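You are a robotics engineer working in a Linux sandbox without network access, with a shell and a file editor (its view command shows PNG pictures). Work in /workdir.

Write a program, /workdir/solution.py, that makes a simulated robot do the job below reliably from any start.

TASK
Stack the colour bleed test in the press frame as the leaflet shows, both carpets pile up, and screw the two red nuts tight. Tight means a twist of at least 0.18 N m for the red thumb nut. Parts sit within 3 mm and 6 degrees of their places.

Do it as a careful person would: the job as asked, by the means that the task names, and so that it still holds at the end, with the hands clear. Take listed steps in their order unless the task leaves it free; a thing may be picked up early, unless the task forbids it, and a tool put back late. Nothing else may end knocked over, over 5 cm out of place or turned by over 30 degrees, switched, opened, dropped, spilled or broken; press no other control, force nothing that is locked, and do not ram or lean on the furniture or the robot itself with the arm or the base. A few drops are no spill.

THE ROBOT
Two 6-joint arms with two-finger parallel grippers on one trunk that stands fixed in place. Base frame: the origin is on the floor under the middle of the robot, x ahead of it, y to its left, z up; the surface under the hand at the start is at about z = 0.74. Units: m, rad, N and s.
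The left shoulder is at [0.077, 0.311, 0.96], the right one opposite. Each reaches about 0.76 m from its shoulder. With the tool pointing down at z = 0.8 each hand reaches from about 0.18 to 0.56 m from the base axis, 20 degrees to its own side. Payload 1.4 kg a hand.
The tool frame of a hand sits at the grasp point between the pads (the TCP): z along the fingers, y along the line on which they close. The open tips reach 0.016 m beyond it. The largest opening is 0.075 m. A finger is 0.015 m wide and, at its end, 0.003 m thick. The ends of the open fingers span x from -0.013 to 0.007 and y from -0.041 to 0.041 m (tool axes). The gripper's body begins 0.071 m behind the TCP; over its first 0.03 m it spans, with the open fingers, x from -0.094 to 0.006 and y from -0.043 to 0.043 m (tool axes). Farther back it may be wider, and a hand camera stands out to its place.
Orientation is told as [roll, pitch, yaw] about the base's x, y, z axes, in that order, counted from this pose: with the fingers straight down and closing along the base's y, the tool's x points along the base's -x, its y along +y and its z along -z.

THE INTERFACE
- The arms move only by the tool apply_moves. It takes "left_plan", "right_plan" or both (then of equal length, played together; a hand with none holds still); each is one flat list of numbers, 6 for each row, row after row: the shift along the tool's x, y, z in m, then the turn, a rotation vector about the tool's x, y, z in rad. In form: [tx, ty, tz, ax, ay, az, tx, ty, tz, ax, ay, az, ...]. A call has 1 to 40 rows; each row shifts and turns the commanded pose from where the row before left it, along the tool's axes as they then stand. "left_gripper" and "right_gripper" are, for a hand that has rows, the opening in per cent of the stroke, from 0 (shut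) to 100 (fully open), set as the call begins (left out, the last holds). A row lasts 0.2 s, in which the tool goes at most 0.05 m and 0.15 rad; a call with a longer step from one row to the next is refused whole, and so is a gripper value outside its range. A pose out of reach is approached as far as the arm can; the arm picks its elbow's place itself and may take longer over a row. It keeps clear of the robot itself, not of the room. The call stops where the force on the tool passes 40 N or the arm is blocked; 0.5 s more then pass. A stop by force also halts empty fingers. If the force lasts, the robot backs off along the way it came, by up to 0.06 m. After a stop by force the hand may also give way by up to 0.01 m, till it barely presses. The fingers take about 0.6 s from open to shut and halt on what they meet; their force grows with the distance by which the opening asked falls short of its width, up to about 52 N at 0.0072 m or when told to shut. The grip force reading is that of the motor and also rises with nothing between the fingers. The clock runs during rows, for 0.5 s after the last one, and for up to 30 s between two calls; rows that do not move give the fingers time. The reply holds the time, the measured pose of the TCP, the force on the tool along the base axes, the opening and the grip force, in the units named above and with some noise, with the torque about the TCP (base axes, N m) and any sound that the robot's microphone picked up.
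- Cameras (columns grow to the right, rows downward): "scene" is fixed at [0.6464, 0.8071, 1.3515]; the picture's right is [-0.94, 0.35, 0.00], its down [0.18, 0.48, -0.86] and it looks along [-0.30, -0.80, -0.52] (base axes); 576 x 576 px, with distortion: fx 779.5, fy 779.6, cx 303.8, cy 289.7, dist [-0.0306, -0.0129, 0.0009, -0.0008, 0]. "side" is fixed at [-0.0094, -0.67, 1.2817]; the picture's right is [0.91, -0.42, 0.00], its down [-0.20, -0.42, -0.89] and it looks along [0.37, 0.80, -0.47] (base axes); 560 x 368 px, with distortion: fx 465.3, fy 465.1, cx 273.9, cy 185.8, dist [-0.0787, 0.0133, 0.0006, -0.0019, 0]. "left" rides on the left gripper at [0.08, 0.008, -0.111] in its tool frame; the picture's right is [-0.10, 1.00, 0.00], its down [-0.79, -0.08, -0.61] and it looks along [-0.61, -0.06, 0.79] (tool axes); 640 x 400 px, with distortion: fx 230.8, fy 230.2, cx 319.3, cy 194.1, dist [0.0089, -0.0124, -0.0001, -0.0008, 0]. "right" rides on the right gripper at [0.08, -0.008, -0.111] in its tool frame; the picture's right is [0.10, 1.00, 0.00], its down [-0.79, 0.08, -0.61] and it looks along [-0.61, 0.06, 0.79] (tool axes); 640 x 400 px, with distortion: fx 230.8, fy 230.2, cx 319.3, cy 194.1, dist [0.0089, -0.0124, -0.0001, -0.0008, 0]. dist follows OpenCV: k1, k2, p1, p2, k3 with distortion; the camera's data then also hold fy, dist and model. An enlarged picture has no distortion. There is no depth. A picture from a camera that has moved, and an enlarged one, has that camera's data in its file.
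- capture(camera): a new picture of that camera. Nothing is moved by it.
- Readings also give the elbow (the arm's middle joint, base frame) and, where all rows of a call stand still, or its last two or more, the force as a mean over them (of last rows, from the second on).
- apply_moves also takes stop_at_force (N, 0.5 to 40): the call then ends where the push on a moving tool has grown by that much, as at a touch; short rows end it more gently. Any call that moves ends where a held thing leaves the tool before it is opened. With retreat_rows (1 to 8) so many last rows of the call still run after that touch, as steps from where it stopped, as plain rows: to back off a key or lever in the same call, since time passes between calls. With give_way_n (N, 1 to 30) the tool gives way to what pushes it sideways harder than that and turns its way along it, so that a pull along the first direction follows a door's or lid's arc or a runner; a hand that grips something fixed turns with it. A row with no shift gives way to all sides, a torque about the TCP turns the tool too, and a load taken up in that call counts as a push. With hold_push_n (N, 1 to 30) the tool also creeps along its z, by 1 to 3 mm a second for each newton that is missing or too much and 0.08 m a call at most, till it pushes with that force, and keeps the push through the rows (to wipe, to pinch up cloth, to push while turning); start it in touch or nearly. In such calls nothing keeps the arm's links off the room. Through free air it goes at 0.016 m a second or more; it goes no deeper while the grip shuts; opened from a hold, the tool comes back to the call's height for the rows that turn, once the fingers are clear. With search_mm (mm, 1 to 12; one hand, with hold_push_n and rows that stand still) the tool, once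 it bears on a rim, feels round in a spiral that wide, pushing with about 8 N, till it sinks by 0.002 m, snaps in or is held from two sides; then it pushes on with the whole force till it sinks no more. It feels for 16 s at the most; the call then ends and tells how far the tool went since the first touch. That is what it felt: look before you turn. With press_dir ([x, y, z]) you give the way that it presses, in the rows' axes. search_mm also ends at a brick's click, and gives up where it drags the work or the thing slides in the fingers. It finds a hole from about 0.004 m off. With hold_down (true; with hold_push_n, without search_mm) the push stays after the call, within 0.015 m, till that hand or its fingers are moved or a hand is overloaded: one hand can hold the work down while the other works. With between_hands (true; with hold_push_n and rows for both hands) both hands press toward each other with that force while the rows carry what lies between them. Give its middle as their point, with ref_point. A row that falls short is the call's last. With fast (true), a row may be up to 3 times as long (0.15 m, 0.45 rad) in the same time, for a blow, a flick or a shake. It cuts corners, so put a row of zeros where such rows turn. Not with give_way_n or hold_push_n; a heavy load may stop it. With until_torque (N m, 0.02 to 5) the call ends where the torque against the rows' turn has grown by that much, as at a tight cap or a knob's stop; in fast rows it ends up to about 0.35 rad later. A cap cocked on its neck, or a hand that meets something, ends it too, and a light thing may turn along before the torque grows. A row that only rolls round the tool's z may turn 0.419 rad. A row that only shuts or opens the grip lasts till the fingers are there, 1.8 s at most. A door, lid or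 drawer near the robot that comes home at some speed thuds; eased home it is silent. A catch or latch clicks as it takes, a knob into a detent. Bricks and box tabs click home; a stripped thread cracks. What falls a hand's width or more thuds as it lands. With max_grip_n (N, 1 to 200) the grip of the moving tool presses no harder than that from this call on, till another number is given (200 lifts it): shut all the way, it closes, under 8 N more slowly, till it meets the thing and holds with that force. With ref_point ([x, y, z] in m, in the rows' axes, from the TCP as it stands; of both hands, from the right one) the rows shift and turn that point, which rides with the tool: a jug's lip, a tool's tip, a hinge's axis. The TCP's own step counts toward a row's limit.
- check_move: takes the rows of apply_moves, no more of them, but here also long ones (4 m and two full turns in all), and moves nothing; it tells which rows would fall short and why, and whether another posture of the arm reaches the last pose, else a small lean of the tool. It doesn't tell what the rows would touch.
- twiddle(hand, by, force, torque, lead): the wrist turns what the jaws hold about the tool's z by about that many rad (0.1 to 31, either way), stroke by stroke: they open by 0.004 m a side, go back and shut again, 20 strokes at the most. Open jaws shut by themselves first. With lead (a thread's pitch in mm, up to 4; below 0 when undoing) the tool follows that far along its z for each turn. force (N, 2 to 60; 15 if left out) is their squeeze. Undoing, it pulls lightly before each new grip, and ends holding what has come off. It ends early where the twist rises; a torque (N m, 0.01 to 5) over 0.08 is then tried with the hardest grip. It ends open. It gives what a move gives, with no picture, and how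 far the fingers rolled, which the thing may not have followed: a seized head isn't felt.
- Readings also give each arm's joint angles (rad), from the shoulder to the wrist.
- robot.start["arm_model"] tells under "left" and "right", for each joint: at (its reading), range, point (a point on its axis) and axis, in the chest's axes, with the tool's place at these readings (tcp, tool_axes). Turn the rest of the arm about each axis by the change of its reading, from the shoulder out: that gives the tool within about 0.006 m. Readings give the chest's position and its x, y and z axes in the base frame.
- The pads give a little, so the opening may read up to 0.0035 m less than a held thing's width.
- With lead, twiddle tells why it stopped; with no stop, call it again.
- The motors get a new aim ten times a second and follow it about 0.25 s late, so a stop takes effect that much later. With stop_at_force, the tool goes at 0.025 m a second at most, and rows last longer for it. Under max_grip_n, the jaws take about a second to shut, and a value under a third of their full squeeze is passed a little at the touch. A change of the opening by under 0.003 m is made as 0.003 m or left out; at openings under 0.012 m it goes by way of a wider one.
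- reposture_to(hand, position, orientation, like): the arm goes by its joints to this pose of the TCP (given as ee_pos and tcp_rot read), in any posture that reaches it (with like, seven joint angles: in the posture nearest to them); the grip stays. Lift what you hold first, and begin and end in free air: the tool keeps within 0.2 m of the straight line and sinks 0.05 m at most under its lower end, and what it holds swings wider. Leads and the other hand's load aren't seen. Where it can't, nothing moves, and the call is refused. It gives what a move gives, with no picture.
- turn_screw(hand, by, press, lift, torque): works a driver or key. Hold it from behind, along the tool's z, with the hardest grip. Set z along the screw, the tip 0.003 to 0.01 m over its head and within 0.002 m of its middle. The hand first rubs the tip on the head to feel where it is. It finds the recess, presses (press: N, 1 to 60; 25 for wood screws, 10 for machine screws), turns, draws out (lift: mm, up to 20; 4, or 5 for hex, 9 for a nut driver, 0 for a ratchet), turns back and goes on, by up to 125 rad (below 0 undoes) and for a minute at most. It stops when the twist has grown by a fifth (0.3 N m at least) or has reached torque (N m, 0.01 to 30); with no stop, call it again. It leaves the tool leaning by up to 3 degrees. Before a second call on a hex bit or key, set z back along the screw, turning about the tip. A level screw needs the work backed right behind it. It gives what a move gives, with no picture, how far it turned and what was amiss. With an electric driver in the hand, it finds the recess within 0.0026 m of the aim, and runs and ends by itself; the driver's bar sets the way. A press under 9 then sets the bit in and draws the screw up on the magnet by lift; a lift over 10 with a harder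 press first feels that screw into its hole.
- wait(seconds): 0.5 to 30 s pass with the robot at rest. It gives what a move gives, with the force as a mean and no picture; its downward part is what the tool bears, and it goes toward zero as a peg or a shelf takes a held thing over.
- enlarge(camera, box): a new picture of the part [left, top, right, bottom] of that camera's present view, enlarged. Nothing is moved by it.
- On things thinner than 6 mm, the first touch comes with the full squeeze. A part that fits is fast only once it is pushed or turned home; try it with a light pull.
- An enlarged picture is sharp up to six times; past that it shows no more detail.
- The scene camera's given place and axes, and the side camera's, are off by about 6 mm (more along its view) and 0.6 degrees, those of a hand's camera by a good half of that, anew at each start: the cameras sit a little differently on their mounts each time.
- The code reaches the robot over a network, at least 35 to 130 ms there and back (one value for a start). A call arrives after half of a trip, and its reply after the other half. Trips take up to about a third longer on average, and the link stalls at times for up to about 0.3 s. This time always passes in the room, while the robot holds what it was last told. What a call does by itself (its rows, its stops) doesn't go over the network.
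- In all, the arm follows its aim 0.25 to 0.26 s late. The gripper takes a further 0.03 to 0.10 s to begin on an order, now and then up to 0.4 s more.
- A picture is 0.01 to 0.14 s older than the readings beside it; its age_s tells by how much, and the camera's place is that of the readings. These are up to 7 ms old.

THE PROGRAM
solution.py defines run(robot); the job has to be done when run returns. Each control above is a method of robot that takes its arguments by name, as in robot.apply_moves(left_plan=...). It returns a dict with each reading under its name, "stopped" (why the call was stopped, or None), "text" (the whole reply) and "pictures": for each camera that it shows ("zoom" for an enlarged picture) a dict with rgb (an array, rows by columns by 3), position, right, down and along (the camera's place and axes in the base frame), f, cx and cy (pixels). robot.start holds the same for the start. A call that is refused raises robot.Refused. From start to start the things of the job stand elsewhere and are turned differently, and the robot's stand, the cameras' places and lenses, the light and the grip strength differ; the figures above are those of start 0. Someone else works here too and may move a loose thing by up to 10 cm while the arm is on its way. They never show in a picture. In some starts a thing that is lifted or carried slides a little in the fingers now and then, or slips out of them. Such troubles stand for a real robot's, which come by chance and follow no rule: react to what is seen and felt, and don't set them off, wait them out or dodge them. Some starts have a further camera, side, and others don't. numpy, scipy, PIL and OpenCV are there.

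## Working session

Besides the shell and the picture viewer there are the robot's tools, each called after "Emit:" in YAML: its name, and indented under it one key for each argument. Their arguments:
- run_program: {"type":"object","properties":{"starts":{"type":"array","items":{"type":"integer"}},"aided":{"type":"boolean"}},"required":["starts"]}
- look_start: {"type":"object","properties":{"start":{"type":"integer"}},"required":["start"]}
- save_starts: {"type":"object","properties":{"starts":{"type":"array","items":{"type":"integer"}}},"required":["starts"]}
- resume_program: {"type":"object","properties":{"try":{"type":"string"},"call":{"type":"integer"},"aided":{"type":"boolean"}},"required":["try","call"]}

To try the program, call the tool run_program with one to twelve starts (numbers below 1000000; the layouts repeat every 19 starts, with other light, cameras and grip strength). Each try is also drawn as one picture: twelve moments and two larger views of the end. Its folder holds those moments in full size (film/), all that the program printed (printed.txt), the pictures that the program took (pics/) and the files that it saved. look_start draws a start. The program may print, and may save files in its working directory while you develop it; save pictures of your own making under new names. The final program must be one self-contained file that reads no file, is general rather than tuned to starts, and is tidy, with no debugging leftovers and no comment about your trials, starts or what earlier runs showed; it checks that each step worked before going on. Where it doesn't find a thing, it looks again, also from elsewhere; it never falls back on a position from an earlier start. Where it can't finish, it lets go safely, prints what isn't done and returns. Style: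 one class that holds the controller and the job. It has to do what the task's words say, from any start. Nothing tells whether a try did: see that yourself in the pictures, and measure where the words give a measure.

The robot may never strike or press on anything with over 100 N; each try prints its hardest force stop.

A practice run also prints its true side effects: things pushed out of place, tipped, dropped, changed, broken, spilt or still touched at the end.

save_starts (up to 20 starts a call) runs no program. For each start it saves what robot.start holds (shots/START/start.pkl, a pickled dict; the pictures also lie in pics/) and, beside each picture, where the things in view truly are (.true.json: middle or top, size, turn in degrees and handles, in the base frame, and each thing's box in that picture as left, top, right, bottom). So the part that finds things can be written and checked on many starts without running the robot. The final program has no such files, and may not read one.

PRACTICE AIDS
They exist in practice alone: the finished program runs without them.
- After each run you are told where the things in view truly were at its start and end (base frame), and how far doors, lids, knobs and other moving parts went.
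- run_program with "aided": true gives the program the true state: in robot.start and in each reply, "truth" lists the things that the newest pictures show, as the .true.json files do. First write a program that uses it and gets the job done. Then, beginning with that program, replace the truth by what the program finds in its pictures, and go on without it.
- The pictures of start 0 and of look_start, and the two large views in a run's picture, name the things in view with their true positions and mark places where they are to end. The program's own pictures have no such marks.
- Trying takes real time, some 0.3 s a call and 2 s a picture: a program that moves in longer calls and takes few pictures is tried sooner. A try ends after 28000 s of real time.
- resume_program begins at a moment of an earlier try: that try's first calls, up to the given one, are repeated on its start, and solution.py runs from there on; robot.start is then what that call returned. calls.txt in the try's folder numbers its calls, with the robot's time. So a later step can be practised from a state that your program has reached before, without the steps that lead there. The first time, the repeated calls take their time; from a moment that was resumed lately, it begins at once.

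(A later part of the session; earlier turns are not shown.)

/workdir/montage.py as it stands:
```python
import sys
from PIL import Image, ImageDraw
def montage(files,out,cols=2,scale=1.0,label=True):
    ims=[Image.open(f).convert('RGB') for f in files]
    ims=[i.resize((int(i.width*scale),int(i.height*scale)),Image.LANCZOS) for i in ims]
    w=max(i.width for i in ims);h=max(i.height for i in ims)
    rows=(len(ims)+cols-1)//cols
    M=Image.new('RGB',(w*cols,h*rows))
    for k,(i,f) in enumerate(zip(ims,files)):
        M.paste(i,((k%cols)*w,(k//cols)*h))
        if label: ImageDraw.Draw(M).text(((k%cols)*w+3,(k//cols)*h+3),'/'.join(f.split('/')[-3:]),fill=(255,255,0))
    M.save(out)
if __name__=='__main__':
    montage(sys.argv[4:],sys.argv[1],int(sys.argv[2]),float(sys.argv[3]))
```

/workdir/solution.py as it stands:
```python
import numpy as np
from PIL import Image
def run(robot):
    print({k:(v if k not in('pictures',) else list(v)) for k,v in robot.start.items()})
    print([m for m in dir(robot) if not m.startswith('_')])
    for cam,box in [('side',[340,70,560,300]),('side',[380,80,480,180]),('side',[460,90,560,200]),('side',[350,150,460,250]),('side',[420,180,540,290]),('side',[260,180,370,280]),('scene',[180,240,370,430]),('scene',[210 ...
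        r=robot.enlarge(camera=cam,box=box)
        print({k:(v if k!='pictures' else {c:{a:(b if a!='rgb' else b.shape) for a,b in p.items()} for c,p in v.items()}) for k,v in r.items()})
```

View /workdir/view/a.png

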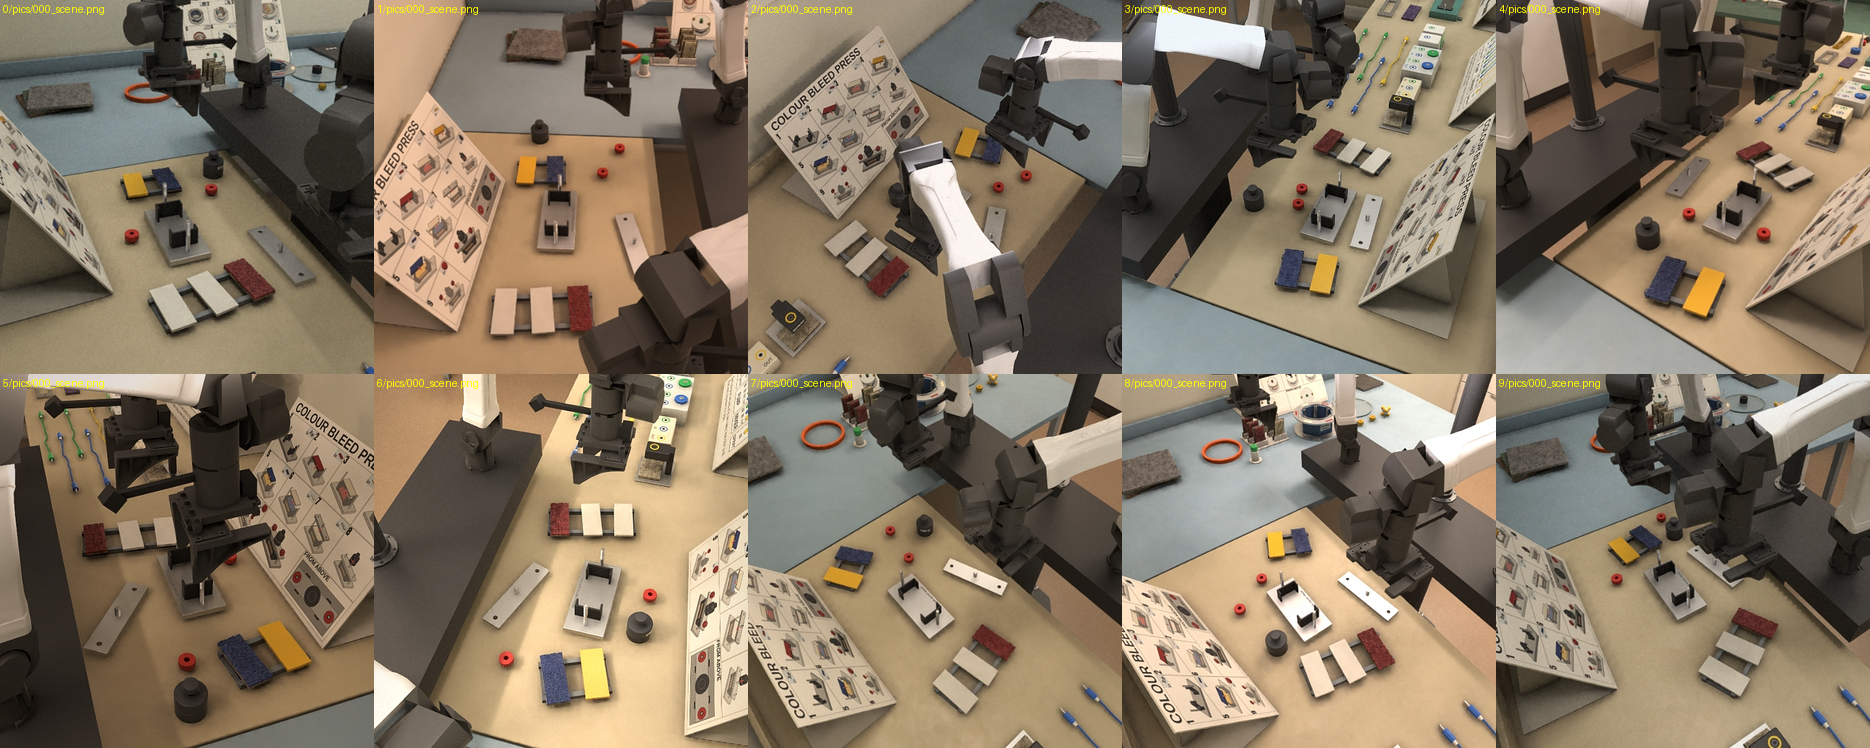

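View /workdir/view/b.png

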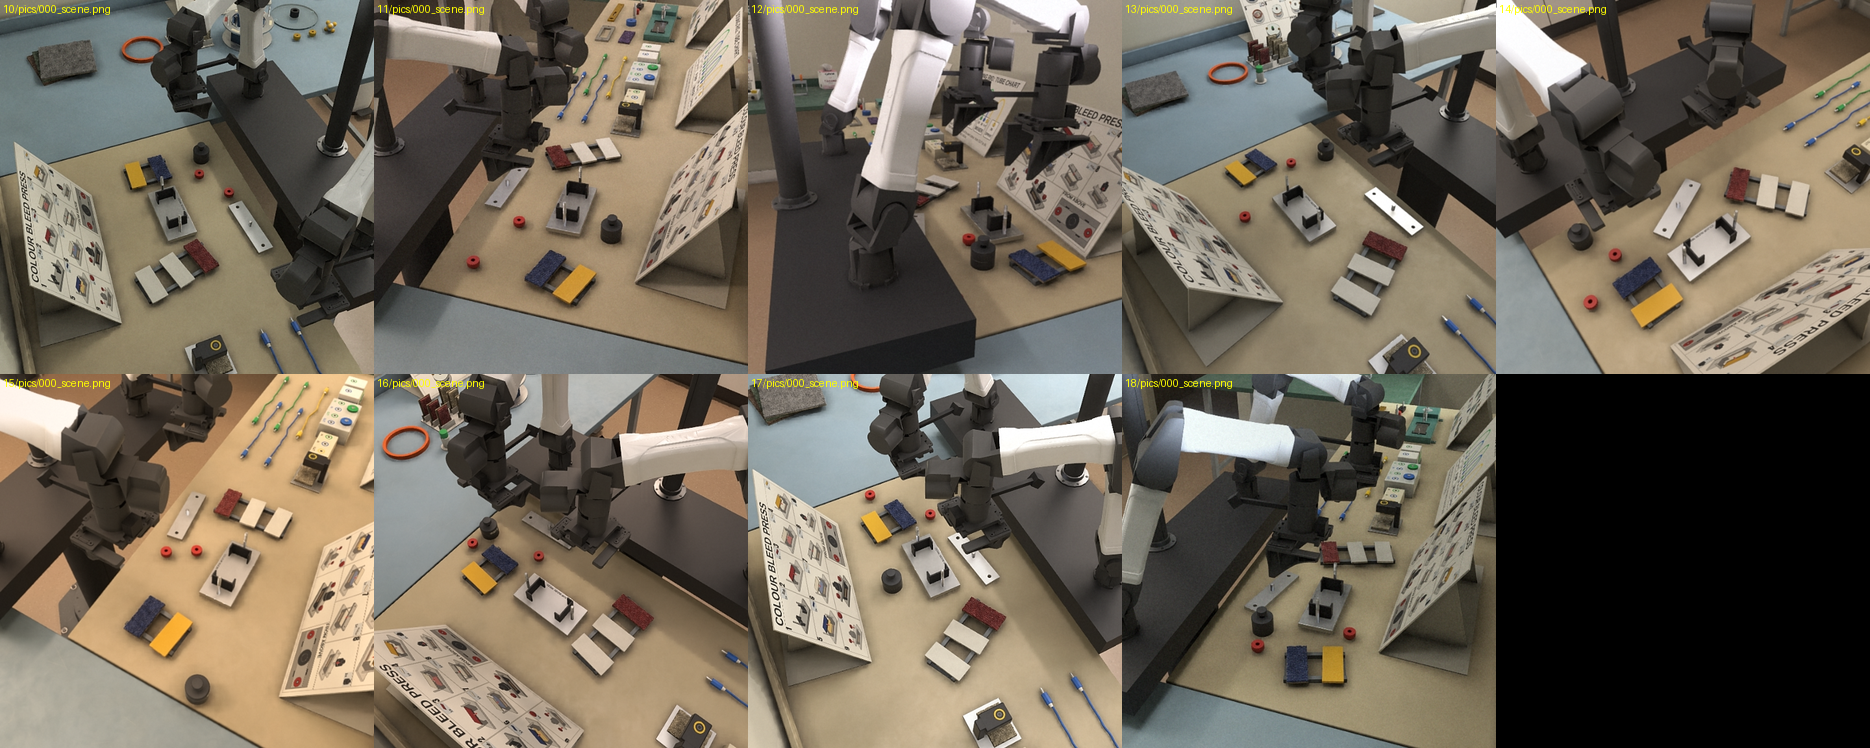

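```bash
cd /workdir; cat > truth.py <<'EOF'
import pickle,json,numpy as np,glob
short={'red carpet specimen':'red','blue carpet specimen':'blue','white felt pad':'felt','amber divider plate':'amber','pressure bar':'bar','press load':'load','red thumb nut':'nut','press frame':'FRAME','specimen rest':'rest'}
def truth(s):
    T={}
    for f in glob.glob(f'/workdir/shots/{s}/pics/*.true.json'):
        for t in json.load(open(f))['things']:
            T[(t['name'],tuple(t.get('centre',t.get('top',[0]))))]=t
    return T
if __name__=='__main__':
  for s in range(19):
    T=truth(s)
    print(s,' '.join(f"{short[n]}({c[0]:.2f},{c[1]:.2f}"+(f",{t['yaw']:.0f})" if short[n] not in('nut','load') else ')') for (n,c),t in sorted(T.items()) if n in short and short[n]!='rest'), 'z', [t['foot_top_z'] for (n,c),t in T.items() if n=='press frame'],set(t['tilt'] for (n,c),t in T.items() if n in short))
  print(set((n,tuple(t['size'])) for s in range(19) for (n,c),t in truth(s).items()))
EOF
python3 truth.py
```

```text
0 amber(0.42,-0.18,-95) blue(0.34,-0.17,-91) FRAME(0.39,0.03,-90) load(0.22,-0.19) bar(0.22,0.15,-86) red(0.31,0.21,-81) nut(0.26,-0.10) nut(0.47,0.01) felt(0.39,0.22,-80) felt(0.46,0.23,-85) z [[0.74, 0.826]] {0}
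1 amber(0.58,-0.18,-89) blue(0.50,-0.19,-85) FRAME(0.48,-0.03,-90) load(0.56,-0.33) bar(0.31,0.04,-77) red(0.43,0.21,-83) nut(0.33,-0.28) nut(0.38,-0.18) felt(0.50,0.22,-82) felt(0.58,0.22,-87) z [[0.74, 0.826]] {0}
2 amber(0.56,-0.30,-70) blue(0.49,-0.33,-66) FRAME(0.48,-0.07,-90) load(0.59,-0.04) bar(0.33,-0.09,-65) red(0.46,0.14,-93) nut(0.36,-0.30) nut(0.40,-0.23) felt(0.53,0.13,-92) felt(0.61,0.13,-97) z [[0.74, 0.826]] {0}
3 amber(0.49,-0.25,-81) blue(0.42,-0.27,-77) FRAME(0.43,-0.07,-90) load(0.25,-0.11) bar(0.53,-0.07,95) red(0.34,0.17,-99) nut(0.34,-0.03) nut(0.35,-0.08) felt(0.41,0.16,-98) felt(0.49,0.14,-103) z [[0.74, 0.826]] {0}
4 amber(0.44,-0.21,-79) blue(0.37,-0.23,-75) FRAME(0.39,0.03,-90) load(0.27,-0.16) bar(0.21,0.08,-82) red(0.30,0.27,-110) nut(0.30,-0.05) nut(0.47,-0.02) felt(0.37,0.24,-109) felt(0.44,0.21,-114) z [[0.74, 0.826]] {0}
5 amber(0.48,-0.23,-85) blue(0.41,-0.24,-81) FRAME(0.39,-0.03,-90) load(0.30,-0.29) bar(0.24,-0.07,-127) red(0.24,0.16,-96) nut(0.32,-0.22) nut(0.48,0.01) felt(0.31,0.15,-95) felt(0.38,0.14,-100) z [[0.74, 0.826]] {0}
6 amber(0.43,-0.09,-69) blue(0.36,-0.12,-65) FRAME(0.39,0.07,-90) load(0.49,0.02) bar(0.23,0.04,-109) red(0.26,0.27,-73) nut(0.26,-0.11) nut(0.50,0.11) felt(0.33,0.28,-72) felt(0.40,0.30,-77) z [[0.74, 0.826]] {0}
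7 amber(0.59,-0.17,-58) blue(0.53,-0.21,-54) FRAME(0.48,0.03,-90) load(0.31,-0.17) bar(0.32,0.05,-68) red(0.41,0.22,-78) nut(0.40,-0.23) nut(0.42,-0.11) felt(0.49,0.24,-77) felt(0.56,0.25,-82) z [[0.74, 0.826]] {0}
8 amber(0.42,-0.20,-117) blue(0.35,-0.17,-113) FRAME(0.48,0.03,-90) load(0.58,0.08) bar(0.31,0.10,97) red(0.40,0.23,-100) nut(0.51,-0.11) nut(0.61,-0.06) felt(0.47,0.21,-99) felt(0.55,0.20,-104) z [[0.74, 0.826]] {0}
9 amber(0.44,-0.12,-83) blue(0.36,-0.13,-79) FRAME(0.39,0.07,-90) load(0.28,-0.11) bar(0.25,0.06,100) red(0.28,0.27,-61) nut(0.28,-0.18) nut(0.49,-0.03) felt(0.35,0.30,-60) felt(0.41,0.34,-65) z [[0.74, 0.826]] {0}
10 amber(0.49,-0.19,-93) blue(0.41,-0.19,-89) FRAME(0.43,-0.03,-90) load(0.28,-0.20) bar(0.25,0.10,-86) red(0.41,0.14,-76) nut(0.26,-0.03) nut(0.31,-0.13) felt(0.49,0.16,-75) felt(0.56,0.17,-80) z [[0.74, 0.826]] {0}
11 amber(0.51,-0.21,-110) blue(0.43,-0.19,-106) FRAME(0.43,0.03,-90) load(0.55,-0.04) bar(0.25,0.07,-95) red(0.34,0.22,-55) nut(0.28,-0.21) nut(0.33,-0.06) felt(0.40,0.26,-54) felt(0.46,0.30,-59) z [[0.74, 0.826]] {0}
12 amber(0.45,-0.21,-82) blue(0.38,-0.23,-78) FRAME(0.39,-0.03,-90) load(0.30,-0.17) bar(0.20,-0.01,74) red(0.23,0.16,-53) nut(0.20,-0.27) nut(0.30,-0.09) felt(0.29,0.20,-52) felt(0.36,0.24,-57) z [[0.74, 0.826]] {0}
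13 amber(0.55,-0.25,-83) blue(0.48,-0.26,-79) FRAME(0.48,-0.03,-90) load(0.30,-0.18) bar(0.29,0.11,-88) red(0.39,0.18,-66) nut(0.41,-0.20) nut(0.62,-0.10) felt(0.46,0.21,-65) felt(0.53,0.24,-70) z [[0.74, 0.826]] {0}
14 amber(0.47,-0.25,-92) blue(0.40,-0.25,-88) FRAME(0.43,-0.07,-90) load(0.24,-0.30) bar(0.30,-0.07,117) red(0.35,0.09,-53) nut(0.32,-0.26) nut(0.39,-0.35) felt(0.41,0.14,-52) felt(0.47,0.18,-57) z [[0.74, 0.826]] {0}
15 amber(0.49,-0.24,-98) blue(0.42,-0.23,-94) FRAME(0.54,-0.03,-90) load(0.60,-0.32) bar(0.34,0.09,-83) red(0.43,0.18,-87) nut(0.36,-0.05) nut(0.43,-0.01) felt(0.50,0.18,-86) felt(0.58,0.18,-91) z [[0.74, 0.826]] {0}
16 amber(0.45,-0.27,-96) blue(0.37,-0.27,-92) FRAME(0.39,-0.07,-90) load(0.32,-0.36) bar(0.20,-0.23,-88) red(0.28,0.11,-94) nut(0.30,-0.19) nut(0.38,-0.36) felt(0.35,0.10,-93) felt(0.43,0.09,-98) z [[0.74, 0.826]] {0}
17 amber(0.46,-0.15,-85) blue(0.39,-0.16,-81) FRAME(0.39,0.03,-90) load(0.49,0.03) bar(0.27,0.05,-84) red(0.33,0.21,-61) nut(0.31,-0.12) nut(0.43,-0.26) felt(0.40,0.25,-60) felt(0.46,0.28,-65) z [[0.74, 0.826]] {0}
18 amber(0.46,-0.16,-73) blue(0.39,-0.19,-69) FRAME(0.39,0.03,-90) load(0.27,-0.10) bar(0.24,0.04,-104) red(0.33,0.24,-68) nut(0.28,-0.16) nut(0.47,-0.06) felt(0.40,0.26,-67) felt(0.47,0.29,-72) z [[0.74, 0.826]] {0}
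{('leaflet', (0.42, 0.193, 0.265)), ('blue tube plug', (0.015, 0.015, 0.048)), ('specimen rest', (0.078, 0.206, 0.012)), ('orange seal ring', (0.158, 0.156, 0.016)), ('press frame', (0.18, 0.084, 0.086)), ('pressure bar', (0.176, 0.044, 0.028)), ('yellow tube plug', (0.015, 0.015, 0.048)), ('red carpet strip', (0.05, 0.011, 0.086)), ('cream carpet strip', (0.05, 0.011, 0.086)), ('blue carpet specimen', (0.1, 0.044, 0.01)), ('red carpet specimen', (0.1, 0.044, 0.01)), ('specimen rest', (0.078, 0.131, 0.012)), ('green tube plug', (0.015, 0.015, 0.048)), ('red thumb nut', (0.028, 0.028, 0.02)), ('press load', (0.05, 0.05, 0.062)), ('amber divider plate', (0.1, 0.044, 0.006)), ('white felt pad', (0.1, 0.044, 0.006))}
```

```bash
cd /workdir; python3 - <<'EOF'
import pickle,json,numpy as np
np.set_printoptions(precision=4,suppress=True,linewidth=200)
for s in range(19):
    d=pickle.load(open(f'/workdir/shots/{s}/start.pkl','rb'))
    p=d['pictures']
    print(s,d['chest position'],d['chest axes'][0],d['arm_model']['left']['point'][0],d['arm_model']['right']['point'][0],'f',p['left']['f'],p['right']['f'],p['left']['rgb'].shape,p['scene']['f'],p['scene']['rgb'].shape,p['side']['position'],p['side']['f'],p['side']['rgb'].shape)
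print(p['left'].keys())
from truth import truth
for s in range(19):
    for (n,c),t in truth(s).items():
        if n=='leaflet': print(s,t)
EOF
python3 montage.py view/a.png 3 1 shots/{3,6,15}/pics/000_right.png shots/{3,6,15}/pics/000_left.png
```

```text
0 [0.0, -0.0001, 0.9601] [1.0, 0.0004, 0.0] [0.06, 0.3, -0.0409] [0.06, -0.3, -0.0409] f 230.8 230.8 (400, 640, 3) 779.5 (576, 576, 3) [-0.0094 -0.67    1.2817] 465.3 (368, 560, 3)
1 [-0.0001, -0.0003, 0.9599] [1.0, 0.0, 0.0] [0.06, 0.3, -0.0409] [0.06, -0.3, -0.0409] f 230.8 230.8 (400, 640, 3) 697.8 (576, 576, 3) [ 0.0647 -0.7557  1.1711] 465.3 (368, 560, 3)
2 [-0.0001, 0.0, 0.96] [1.0, 0.0, 0.0] [0.06, 0.3, -0.0409] [0.06, -0.3, -0.0409] f 230.8 230.8 (400, 640, 3) 779.5 (576, 576, 3) [0.0654 0.5551 1.1546] 465.3 (368, 560, 3)
3 [0.0, -0.0, 0.96] [1.0, 0.0, 0.0] [0.06, 0.3, -0.0409] [0.06, -0.3, -0.0409] f 230.8 230.8 (400, 640, 3) 779.5 (576, 576, 3) [0.1367 0.7372 1.1307] 465.3 (368, 560, 3)
4 [-0.0, 0.0001, 0.9599] [1.0, 0.0, 0.0] [0.06, 0.3, -0.0409] [0.06, -0.3, -0.0409] f 230.8 230.8 (400, 640, 3) 598.6 (576, 576, 3) [ 0.0234 -0.7517  1.0815] 465.3 (368, 560, 3)
5 [-0.0, 0.0, 0.9601] [1.0, 0.0, 0.0] [0.06, 0.3, -0.0409] [0.06, -0.3, -0.0409] f 230.8 230.8 (400, 640, 3) 779.5 (576, 576, 3) [0.5618 0.6959 1.0421] 465.3 (368, 560, 3)
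6 [-0.0002, -0.0001, 0.9601] [1.0, 0.0004, 0.0] [0.06, 0.3, -0.0409] [0.06, -0.3, -0.0409] f 230.8 230.8 (400, 640, 3) 779.5 (576, 576, 3) [-0.0506  0.7255  1.1823] 446.3 (368, 560, 3)
7 [-0.0001, 0.0001, 0.9601] [1.0, 0.0, 0.0] [0.06, 0.3, -0.0409] [0.06, -0.3, -0.0409] f 230.8 230.8 (400, 640, 3) 558.3 (576, 576, 3) [0.0281 1.0719 1.3764] 465.3 (368, 560, 3)
8 [-0.0001, -0.0001, 0.96] [1.0, 0.0, 0.0] [0.06, 0.3, -0.0409] [0.06, -0.3, -0.0409] f 230.8 230.8 (400, 640, 3) 534.4 (576, 576, 3) [0.0175 0.6341 1.11  ] 465.3 (368, 560, 3)
9 [-0.0, -0.0003, 0.96] [1.0, 0.0, 0.0] [0.06, 0.3, -0.0409] [0.06, -0.3, -0.0409] f 230.8 230.8 (400, 640, 3) 564.6 (576, 576, 3) [ 0.1469 -0.6745  1.1407] 437.5 (368, 560, 3)
10 [-0.0001, 0.0001, 0.9601] [1.0, 0.0, 0.0] [0.06, 0.3, -0.0409] [0.06, -0.3, -0.0409] f 230.8 230.8 (400, 640, 3) 779.5 (576, 576, 3) [ 0.118  -0.6997  1.1829] 465.7 (368, 560, 3)
11 [0.0001, -0.0, 0.9598] [1.0, 0.0, 0.0] [0.06, 0.3, -0.0409] [0.06, -0.3, -0.0409] f 230.8 230.8 (400, 640, 3) 779.5 (576, 576, 3) [0.2359 0.834  1.1757] 465.3 (368, 560, 3)
12 [0.0, 0.0001, 0.9598] [1.0, 0.0, 0.0] [0.06, 0.3, -0.0409] [0.06, -0.3, -0.0409] f 230.8 230.8 (400, 640, 3) 598.1 (576, 576, 3) [0.4867 0.7601 1.2026] 465.3 (368, 560, 3)
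13 [-0.0001, 0.0001, 0.9601] [1.0, 0.0, 0.0] [0.06, 0.3, -0.0409] [0.06, -0.3, -0.0409] f 230.8 230.8 (400, 640, 3) 549.8 (576, 576, 3) [ 0.1915 -0.8095  1.1398] 465.3 (368, 560, 3)
14 [0.0001, -0.0001, 0.96] [1.0, 0.0, 0.0] [0.06, 0.3, -0.0409] [0.06, -0.3, -0.0409] f 230.8 230.8 (400, 640, 3) 595.0 (576, 576, 3) [0.2095 0.7116 1.1325] 448.9 (368, 560, 3)
15 [-0.0001, -0.0001, 0.9599] [1.0, 0.0, 0.0] [0.06, 0.3, -0.0409] [0.06, -0.3, -0.0409] f 230.8 230.8 (400, 640, 3) 584.1 (576, 576, 3) [ 0.07   -0.7465  1.0847] 465.3 (368, 560, 3)
16 [0.0001, -0.0001, 0.9598] [1.0, 0.0, 0.0] [0.06, 0.3, -0.0409] [0.06, -0.3, -0.0409] f 230.8 230.8 (400, 640, 3) 560.0 (576, 576, 3) [0.0554 0.6203 1.1945] 452.4 (368, 560, 3)
17 [0.0001, -0.0, 0.9601] [1.0, 0.0, 0.0] [0.06, 0.3, -0.0409] [0.06, -0.3, -0.0409] f 230.8 230.8 (400, 640, 3) 779.5 (576, 576, 3) [0.0221 1.0576 1.3563] 465.3 (368, 560, 3)
18 [-0.0, 0.0001, 0.96] [1.0, 0.0, 0.0] [0.06, 0.3, -0.0409] [0.06, -0.3, -0.0409] f 230.8 230.8 (400, 640, 3) 779.5 (576, 576, 3) [ 0.1118 -0.7361  1.1004] 465.3 (368, 560, 3)
dict_keys(['position', 'right', 'down', 'along', 'f', 'cx', 'cy', 'fy', 'dist', 'model', 'age_s', 'rgb'])
3 {'name': 'leaflet', 'centre': [0.686, -0.093, 0.873], 'size': [0.42, 0.193, 0.265], 'yaw': -92.0, 'tilt': 0, 'foot_top_z': [0.74, 1.005], 'box': [99, 223, 347, 425]}
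4 {'name': 'leaflet', 'centre': [0.626, 0.006, 0.873], 'size': [0.42, 0.193, 0.265], 'yaw': -94.0, 'tilt': 0, 'foot_top_z': [0.74, 1.005], 'box': [43, 205, 346, 426]}
5 {'name': 'leaflet', 'centre': [0.635, -0.043, 0.873], 'size': [0.42, 0.193, 0.265], 'yaw': -89.0, 'tilt': 0, 'foot_top_z': [0.74, 1.005], 'box': [154, 224, 434, 448]}
9 {'name': 'leaflet', 'centre': [0.697, 0.025, 0.873], 'size': [0.42, 0.193, 0.265], 'yaw': -93.0, 'tilt': 0, 'foot_top_z': [0.74, 1.005], 'box': [96, 237, 331, 419]}
12 {'name': 'leaflet', 'centre': [0.605, -0.02, 0.873], 'size': [0.42, 0.193, 0.265], 'yaw': -90.0, 'tilt': 0, 'foot_top_z': [0.74, 1.005], 'box': [98, 200, 420, 444]}
14 {'name': 'leaflet', 'centre': [0.68, -0.081, 0.873], 'size': [0.42, 0.193, 0.265], 'yaw': -98.0, 'tilt': 0, 'foot_top_z': [0.74, 1.005], 'box': [142, 240, 378, 418]}
16 {'name': 'leaflet', 'centre': [0.676, -0.031, 0.873], 'size': [0.42, 0.193, 0.265], 'yaw': -87.0, 'tilt': 0, 'foot_top_z': [0.74, 1.005], 'box': [229, 235, 476, 418]}
17 {'name': 'leaflet', 'centre': [0.68, -0.021, 0.873], 'size': [0.42, 0.193, 0.265], 'yaw': -99.0, 'tilt': 0, 'foot_top_z': [0.74, 1.005], 'box': [118, 222, 358, 396]}
18 {'name': 'leaflet', 'centre': [0.642, 0.117, 0.873], 'size': [0.42, 0.193, 0.265], 'yaw': -92.0, 'tilt': 0, 'foot_top_z': [0.74, 1.005], 'box': [88, 207, 409, 421]}
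```

View /workdir/view/a.png

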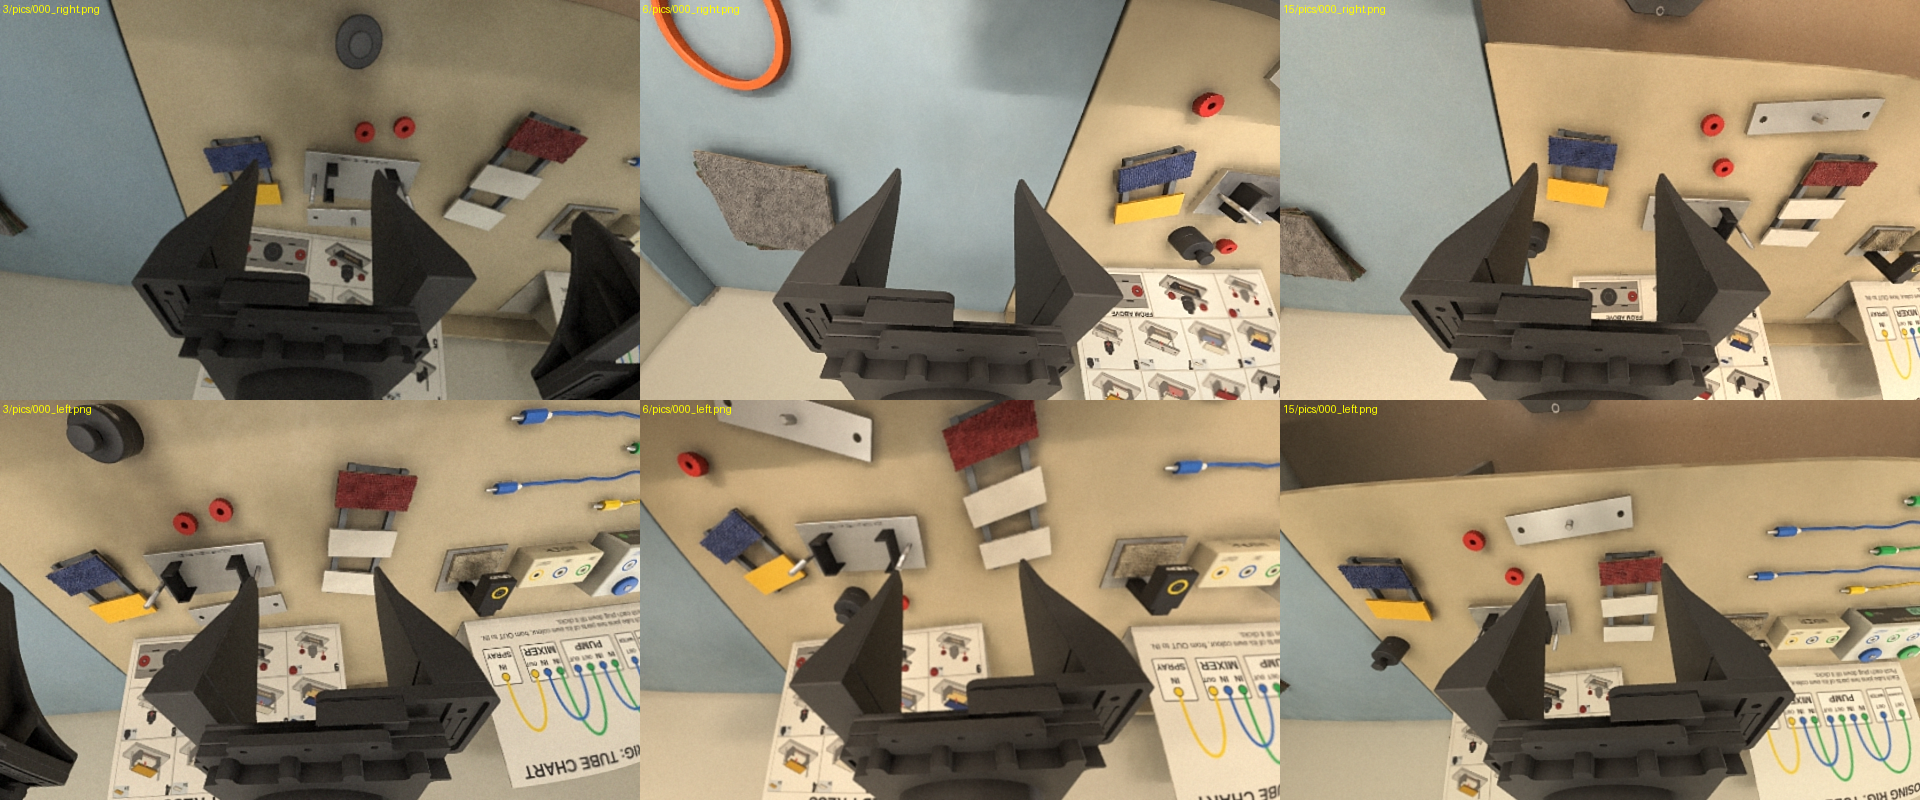

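```bash
cd /workdir; cat > kin.py <<'EOF'
import numpy as np
from scipy.spatial.transform import Rotation as Rot
DOWN=np.diag([-1.,1.,-1.])
def T_(R=None,p=(0,0,0)):
    T=np.eye(4)
    if R is not None: T[:3,:3]=R
    T[:3,3]=p
    return T
def rv(v): return Rot.from_rotvec(v).as_matrix()
def lg(R): return Rot.from_matrix(R).as_rotvec()
def inv(T): return T_(T[:3,:3].T,-T[:3,:3].T@T[:3,3])
def tool(p,yaw,tilt=0.,side=0.):
    return T_(rv([0,0,yaw])@DOWN@rv([0,tilt,0])@rv([side,0,0]),p)
def read_pose(r,h):
    return T_(Rot.from_euler('xyz',r[h+'_tcp_rot']).as_matrix()@DOWN,r[h+'_ee_pos'])
IDX=[0,1,3,4,5,6]
class Arm:
    def __init__(s,start,h):
        m=start['arm_model'][h]
        c=np.array(start['chest position'])
        s.at=np.array(m['at'])[IDX]; s.rng=np.array(m['range'])[IDX]
        s.pt=np.array(m['point'])[IDX]+c; s.ax=np.array(m['axis'])[IDX]
        s.ax/=np.linalg.norm(s.ax,axis=1)[:,None]
        s.T0=T_(Rot.from_matrix(np.array(m['tool_axes']).T).as_matrix(),np.array(m['tcp'])+c)
    def fk(s,q,jac=False):
        T=np.eye(4);A=[];P=[]
        for i in range(6):
            A.append(T[:3,:3]@s.ax[i]);P.append(T[:3,:3]@s.pt[i]+T[:3,3])
            R=rv(s.ax[i]*(q[i]-s.at[i]))
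            T=T@T_(R,s.pt[i]-R@s.pt[i])
        T=T@s.T0
        if not jac: return T
        A=np.array(A);P=np.array(P)
        return T,np.vstack([np.cross(A,T[:3,3]-P).T,A.T]),A,P
    def ik(s,G,q=None,n=60):
        q=(s.at if q is None else q).copy()
        for _ in range(n):
            T,J,_,_=s.fk(q,True)
            e=np.r_[G[:3,3]-T[:3,3],0.3*lg(G[:3,:3]@T[:3,:3].T)]
            if np.linalg.norm(e)<1e-6: break
            J=J*np.array([1,1,1,.3,.3,.3])[:,None]
            d=np.linalg.solve(J.T@J+1e-5*np.eye(6),J.T@e)
            q=np.clip(q+d*min(1,.3/np.abs(d).max()),s.rng[:,0],s.rng[:,1])
        return q,np.linalg.norm(e)
EOF
python3 - <<'EOF'
import pickle,numpy as np
from kin import *
np.set_printoptions(precision=3,suppress=True,linewidth=200)
d=pickle.load(open('/workdir/shots/0/start.pkl','rb'))
for h in('left','right'):
    a=Arm(d,h); print(a.fk(a.at),read_pose(d,h))
    T,J,A,P=a.fk(np.zeros(6),True);print(T,A,P)
a=Arm(d,'right')
for x,y in [(0.39,0.07),(0.39,-.07),(0.48,0.03),(0.54,-0.03),(0.54,0.03),(0.43,0.03)]:
  for yaw in (90,-90):
    out=[]
    for z in (0.775,0.87):
      for tilt in range(0,60,5):
        q,e=a.ik(tool([x,y,z],np.radians(yaw),np.radians(-tilt)))
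        if e<1e-4: break
      out.append((z,tilt,q,round(e,4)))
    print(x,y,yaw,out)
print(tool([0,0,0],np.radians(90),np.radians(-30)))
EOF
```

```text
[[-1.     0.     0.003  0.262]
 [ 0.     1.     0.013  0.46 ]
 [-0.003  0.013 -1.     0.989]
 [ 0.     0.     0.     1.   ]] [[-1.    -0.     0.004  0.261]
 [ 0.     1.     0.014  0.461]
 [-0.004  0.014 -1.     0.99 ]
 [ 0.     0.     0.     1.   ]]
[[ 1.    -0.    -0.     0.064]
 [-0.    -0.    -1.     0.134]
 [ 0.     1.    -0.     1.543]
 [ 0.     0.     0.     1.   ]] [[ 0.  0. -1.]
 [-0.  1.  0.]
 [-0.  1. -0.]
 [-0.  1. -0.]
 [-1. -0. -0.]
 [ 0.  1.  0.]] [[ 0.06   0.3    0.919]
 [ 0.08   0.3    0.96 ]
 [ 0.08   0.3    1.224]
 [ 0.02   0.3    1.469]
 [-0.02   0.3    1.543]
 [ 0.02   0.265  1.543]]
[[-1.    -0.004 -0.009  0.305]
 [-0.004  1.     0.    -0.131]
 [ 0.009  0.    -1.     0.962]
 [ 0.     0.     0.     1.   ]] [[-1.    -0.003 -0.009  0.306]
 [-0.003  1.    -0.    -0.131]
 [ 0.009  0.    -1.     0.962]
 [ 0.     0.     0.     1.   ]]
[[ 1.     0.    -0.     0.064]
 [ 0.     0.     1.    -0.134]
 [ 0.    -1.     0.     1.543]
 [ 0.     0.     0.     1.   ]] [[ 0.  0.  1.]
 [-0.  1.  0.]
 [-0.  1.  0.]
 [-0.  1.  0.]
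 [ 1.  0.  0.]
 [-0.  1.  0.]] [[ 0.06  -0.3    0.919]
 [ 0.08  -0.3    0.96 ]
 [ 0.08  -0.3    1.224]
 [ 0.02  -0.3    1.469]
 [-0.02  -0.3    1.543]
 [ 0.02  -0.265  1.543]]
0.39 0.07 90 [(0.775, 0, array([ 0.898,  1.345,  0.482,  1.315,  1.571, -0.673]), np.float64(0.0)), (0.87, 10, array([ 0.862,  1.022,  0.722,  1.265,  1.457, -0.702]), np.float64(0.0))]
0.39 0.07 -90 [(0.775, 55, array([1.024, 1.577, 0.126, 1.536, 2.273, 2.059]), np.float64(0.2279)), (0.87, 55, array([1.042, 1.42 , 0.035, 1.536, 2.348, 2.059]), np.float64(0.2717))]
0.39 -0.07 90 [(0.775, 0, array([ 0.693,  0.809,  1.529,  0.803,  1.571, -0.878]), np.float64(0.0)), (0.87, 0, array([ 0.693,  0.667,  1.373,  1.102,  1.571, -0.878]), np.float64(0.0))]
0.39 -0.07 -90 [(0.775, 55, array([0.844, 1.441, 0.427, 1.536, 2.312, 2.059]), np.float64(0.2229)), (0.87, 55, array([0.876, 1.376, 0.035, 1.536, 2.39 , 2.059]), np.float64(0.2674))]
0.48 0.03 90 [(0.775, 15, array([ 0.665,  1.251,  0.652,  1.075,  1.366, -0.889]), np.float64(0.0)), (0.87, 20, array([ 0.643,  1.149,  0.482,  1.297,  1.293, -0.898]), np.float64(0.0))]
0.48 0.03 -90 [(0.775, 55, array([0.841, 1.405, 0.491, 1.396, 2.317, 2.059]), np.float64(0.1761)), (0.87, 55, array([0.857, 1.283, 0.335, 1.437, 2.375, 2.059]), np.float64(0.2349))]
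0.54 -0.03 90 [(0.775, 20, array([ 0.488,  1.37 ,  0.414,  1.188,  1.264, -1.057]), np.float64(0.0)), (0.87, 30, array([ 0.438,  1.192,  0.418,  1.291,  1.101, -1.075]), np.float64(0.0))]
0.54 -0.03 -90 [(0.775, 0, array([0.44 , 1.363, 0.445, 1.334, 1.571, 2.011]), np.float64(0.0)), (0.87, 55, array([0.695, 1.369, 0.219, 1.536, 2.386, 2.059]), np.float64(0.1683))]
0.54 0.03 90 [(0.775, 35, array([ 0.514,  1.317,  0.573,  0.92 ,  1.048, -0.968]), np.float64(0.0)), (0.87, 40, array([ 0.491,  1.239,  0.379,  1.147,  0.968, -0.961]), np.float64(0.0))]
0.54 0.03 -90 [(0.775, 55, array([0.77 , 1.464, 0.335, 1.417, 2.347, 2.059]), np.float64(0.1772)), (0.87, 55, array([0.775, 1.401, 0.141, 1.536, 2.364, 2.059]), np.float64(0.1946))]
0.43 0.03 90 [(0.775, 0, array([ 0.791,  1.3  ,  0.572,  1.27 ,  1.571, -0.78 ]), np.float64(0.0)), (0.87, 5, array([ 0.771,  1.192,  0.396,  1.493,  1.508, -0.798]), np.float64(0.0))]
0.43 0.03 -90 [(0.775, 55, array([0.919, 1.597, 0.081, 1.536, 2.31 , 2.059]), np.float64(0.2024)), (0.87, 55, array([0.925, 1.209, 0.515, 1.404, 2.343, 2.059]), np.float64(0.2344))]
[[-0.    -1.     0.     0.   ]
 [-0.866  0.     0.5    0.   ]
 [-0.5    0.    -0.866  0.   ]
 [ 0.     0.     0.     1.   ]]
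```

```bash
cd /workdir; cat > exp_base.py <<'EOF'
import pickle,time
np.set_printoptions(precision=4,suppress=True,linewidth=200)
class Ex:
    def __init__(s,robot):
        s.r=robot; s.last=robot.start; s.log=[]
        s.arm={h:Arm(robot.start,h) for h in('left','right')}
        s.cmd={h:read_pose(robot.start,h) for h in('left','right')}
    def call(s,name,tag='',**k):
        t=time.time(); r=getattr(s.r,name)(**k)
        s.log.append(dict(name=name,tag=tag,args=k,cmd={h:c.copy() for h,c in s.cmd.items()},real=time.time()-t,reply={a:(b if a!='pictures' else {c:{x:y for x,y in p.items() if x!='rgb'} for c,p in b.items()}) for a,b in r.items()}))
        if 'left_ee_pos' in r: s.last=r
        return r
    def q(s,h): return np.array(s.last[h+'_joint angles'])[IDX]
    def go(s,h,G,step=0.03,rest=2,tag='',**k):
        A=s.cmd[h]; w=lg(A[:3,:3].T@G[:3,:3]); d=G[:3,3]-A[:3,3]
        n=int(max(1,np.ceil(np.linalg.norm(d)/step),np.ceil(np.linalg.norm(w)/0.12)))
        rows=[];P=A
        for i in range(1,n+1):
            N=T_(A[:3,:3]@rv(w*i/n),A[:3,3]+d*i/n); D=inv(P)@N; rows+=list(D[:3,3])+list(lg(D[:3,:3])); P=N
        rows+=[0.]*6*rest
        s.cmd[h]=G.copy()
        r=s.call('apply_moves',tag,**{h+'_plan':[float(x) for x in rows]},**k)
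        M=read_pose(r,h); qc,e=s.arm[h].ik(G,s.q(h))
        print(tag,h,'t',r['t'],'dp',(M[:3,3]-G[:3,3]).round(4)*1e3,'dr',np.degrees(lg(M[:3,:3]@G[:3,:3].T)).round(1),'dq',((s.q(h)-qc)*1e3).round(0),'F',r[h+'_force'],r['stopped'],'' if e<1e-4 else 'IK!',round(s.log[-1]['real'],2))
        return r
    def save(s): pickle.dump(s.log,open('log.pkl','wb'))
EOF
cat > e1.py <<'EOF'
def run(robot):
    import os
    print(os.getcwd())
    x=Ex(robot); h='right'
    r=x.go(h,x.cmd[h],tag='still'); print(r.keys(), list(r['pictures'])); print(r['text'])
    r=x.go(h,x.cmd[h],tag='still')
    G=tool([0.385,-0.05,0.90],np.radians(90),np.radians(-10))
    x.go(h,G,tag='move')
    x.go(h,G,tag='still'); x.go(h,G,tag='still')
    r=x.call('capture',camera=h); print(r['text'],list(r.keys()))
    for ax in range(3):
        for sgn in (1,-1,-1,1):
            for i in range(5):
                G=G.copy(); G[ax,3]+=sgn*0.002
                x.go(h,G,rest=0,tag=f'step {ax} {sgn}')
    x.save()
EOF
cat kin.py exp_base.py e1.py > solution.py
```

```text
(no output)
```

Emit:
run_program:
  starts: [0]

```text
start 0: the program ran to its end; ended at 59 s after 66 calls; force stops 0; side effects: none; picture: runs/003_start0/film.png
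truly, at the start (base frame, m): red carpet specimen middle [0.31, 0.208, 0.757], turned -81.0 degrees; white felt pad middle [0.385, 0.217, 0.755], turned -80.0 degrees; amber divider plate middle [0.418, -0.179, 0.755], turned -95.0 degrees; blue carpet specimen middle [0.343, -0.175, 0.757], turned -91.0 degrees; white felt pad middle [0.459, 0.227, 0.755], turned -85.0 degrees; pressure bar middle [0.217, 0.152, 0.754], turned -86.0 degrees; press load middle [0.219, -0.186, 0.771], turned -147.0 degrees; red thumb nut middle [0.473, 0.011, 0.75], turned 32.0 degrees; red thumb nut middle [0.258, -0.101, 0.75], turned 90.0 degrees; specimen rest middle [0.38, -0.177, 0.746], turned -93.0 degrees; blue tube plug middle [0.226, 0.453, 0.747], turned 1.0 degrees; blue tube plug middle [0.306, 0.453, 0.747], turned 1.0 degrees; press frame middle [0.385, 0.025, 0.783], turned -90.0 degrees; green tube plug middle [0.266, 0.633, 0.747], turned 1.0 degrees; green tube plug middle [0.186, 0.633, 0.747], turned 1.0 degrees; yellow tube plug middle [0.346, 0.633, 0.747], turned 1.0 degrees
truly, at the end (base frame, m): red carpet specimen middle [0.31, 0.208, 0.757], turned -81.0 degrees; white felt pad middle [0.385, 0.217, 0.755], turned -80.0 degrees; amber divider plate middle [0.418, -0.179, 0.755], turned -95.0 degrees; blue carpet specimen middle [0.343, -0.175, 0.757], turned -91.0 degrees; white felt pad middle [0.459, 0.227, 0.755], turned -85.0 degrees; pressure bar middle [0.217, 0.152, 0.754], turned -86.0 degrees; press load middle [0.219, -0.186, 0.771], turned -147.0 degrees; red thumb nut middle [0.473, 0.011, 0.75], turned 32.0 degrees; red thumb nut middle [0.258, -0.101, 0.75], turned 90.0 degrees; press frame middle [0.385, 0.025, 0.783], turned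 -90.0 degrees; specimen rest middle [0.38, -0.177, 0.746], turned -93.0 degrees; blue tube plug middle [0.226, 0.453, 0.747], turned 1.0 degrees; blue tube plug middle [0.306, 0.453, 0.747], turned 1.0 degrees; leaflet middle [0.649, -0.053, 0.873], turned -87.0 degrees; green tube plug middle [0.266, 0.633, 0.747], turned 1.0 degrees; specimen rest middle [0.385, 0.217, 0.746], turned -83.0 degrees
[-4. -6.  7. -4.  0. -5.] F [-2.0, -0.9, -0.4] None  0.35
step 2 1 right t 43.0 dp [ 1.2 -2.2  0.2] dr [-0.  -0.2  0.1] dq [-6. -5.  8. -4.  0. -7.] F [-1.1, -0.4, -0.6] None  0.56
step 2 1 right t 43.8 dp [ 1.  -2.6 -0.7] dr [-0.1 -0.1  0. ] dq [-6. -4.  7. -3.  0. -7.] F [-0.3, -0.1, -0.3] None  0.58
step 2 1 right t 44.6 dp [ 0.7 -1.9 -0.5] dr [-0.  -0.1  0. ] dq [-4. -3.  6. -4.  0. -5.] F [0.3, 0.2, -0.9] None  0.45
step 2 1 right t 45.5 dp [ 0.6 -2.3 -1.8] dr [-0.1 -0.   0. ] dq [-4. -1. 10. -5.  0. -5.] F [-0.5, -0.7, -0.8] None  0.84
step 2 1 right t 46.3 dp [ 0.7 -2.2 -2.1] dr [-0.2  0.1  0. ] dq [-4. -0.  9. -4.  0. -5.] F [-0.8, -0.2, -1.2] None  0.58
step 2 -1 right t 47.1 dp [ 0.8 -2.   0. ] dr [-0.1 -0.   0. ] dq [-4. -2.  3.  2.  0. -5.] F [2.8, 2.0, 1.5] None  0.58
step 2 -1 right t 48.0 dp [ 1.5 -1.5  1.9] dr [ 0.  -0.2 -0. ] dq [-4. -2. -3.  3.  0. -5.] F [1.2, 1.2, 0.7] None  0.37
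step 2 -1 right t 48.8 dp [ 0.7 -1.5  1.5] dr [ 0.  -0.1 -0. ] dq [-4. -4. -0.  3.  0. -3.] F [0.2, -0.8, 0.3] None  0.61
step 2 -1 right t 49.6 dp [ 0.9 -1.4  2.3] dr [ 0.  -0.2 -0. ] dq [-2. -5. -2.  4.  0. -3.] F [-3.2, -3.2, 0.3] None  0.44
step 2 -1 right t 50.5 dp [ 0.6 -0.9  2.6] dr [ 0.1 -0.2  0.1] dq [-2. -6. -1.  4.  0. -3.] F [-0.3, 0.4, 1.1] None  0.53
step 2 -1 right t 51.3 dp [ 1.  -0.7  3.1] dr [ 0.1 -0.3  0.1] dq [-2. -7. -1.  4.  0. -3.] F [0.5, 0.0, 0.1] None  0.81
step 2 -1 right t 52.1 dp [ 0.9 -1.3  2.5] dr [ 0.1 -0.2 -0. ] dq [-2. -6. -1.  4.  0. -3.] F [-0.3, -0.4, 1.0] None  0.48
step 2 -1 right t 52.9 dp [ 0.1 -1.2  2.5] dr [ 0.1 -0.2  0.1] dq [-2. -8.  3.  2.  0. -3.] F [0.7, -0.2, 0.1] None  0.52
step 2 -1 right t 53.8 dp [ 0.5 -1.   2.5] dr [ 0.1 -0.2  0.1] dq [-2. -7. -1.  4.  0. -3.] F [0.3, 0.2, 0.8] None  0.52
step 2 -1 right t 54.6 dp [ 0.6 -0.7  3. ] dr [ 0.1 -0.3  0.1] dq [-1. -8.  0.  3.  0. -3.] F [1.2, 0.2, 1.0] None  0.56
step 2 1 right t 55.4 dp [ 0.2 -0.8  0.7] dr [ 0.  -0.2  0.1] dq [-1. -6.  4. -3.  0. -1.] F [-3.8, -3.4, -0.2] None  0.57
step 2 1 right t 56.2 dp [ 0.5 -1.1  0.1] dr [ 0.  -0.1 -0. ] dq [-2. -5.  5. -3.  0. -3.] F [-1.9, -1.3, -0.5] None  0.52
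step 2 1 right t 57.1 dp [ 0.3 -1.1 -0.1] dr [ 0.  -0.1 -0. ] dq [-2. -3.  4. -2.  0. -3.] F [-2.1, -2.3, -2.0] None  0.8
step 2 1 right t 57.9 dp [ 0.3 -1.3 -1.1] dr [-0.1 -0.   0. ] dq [-2. -2.  6. -3.  0. -3.] F [-1.1, -0.7, -0.9] None  0.5
step 2 1 right t 58.7 dp [ 0.1 -1.1 -2. ] dr [-0.1  0.1  0. ] dq [-2. -1.  7. -4.  0. -3.] F [-1.1, -0.6, -1.7] None  0.4
```

```bash
cd /workdir; ls runs/002*; cut -c1-400 runs/002*/printed.txt
```

```text
ls: cannot access 'runs/002*': No such file or directory
cut: 'runs/002*/printed.txt': No such file or directory
```

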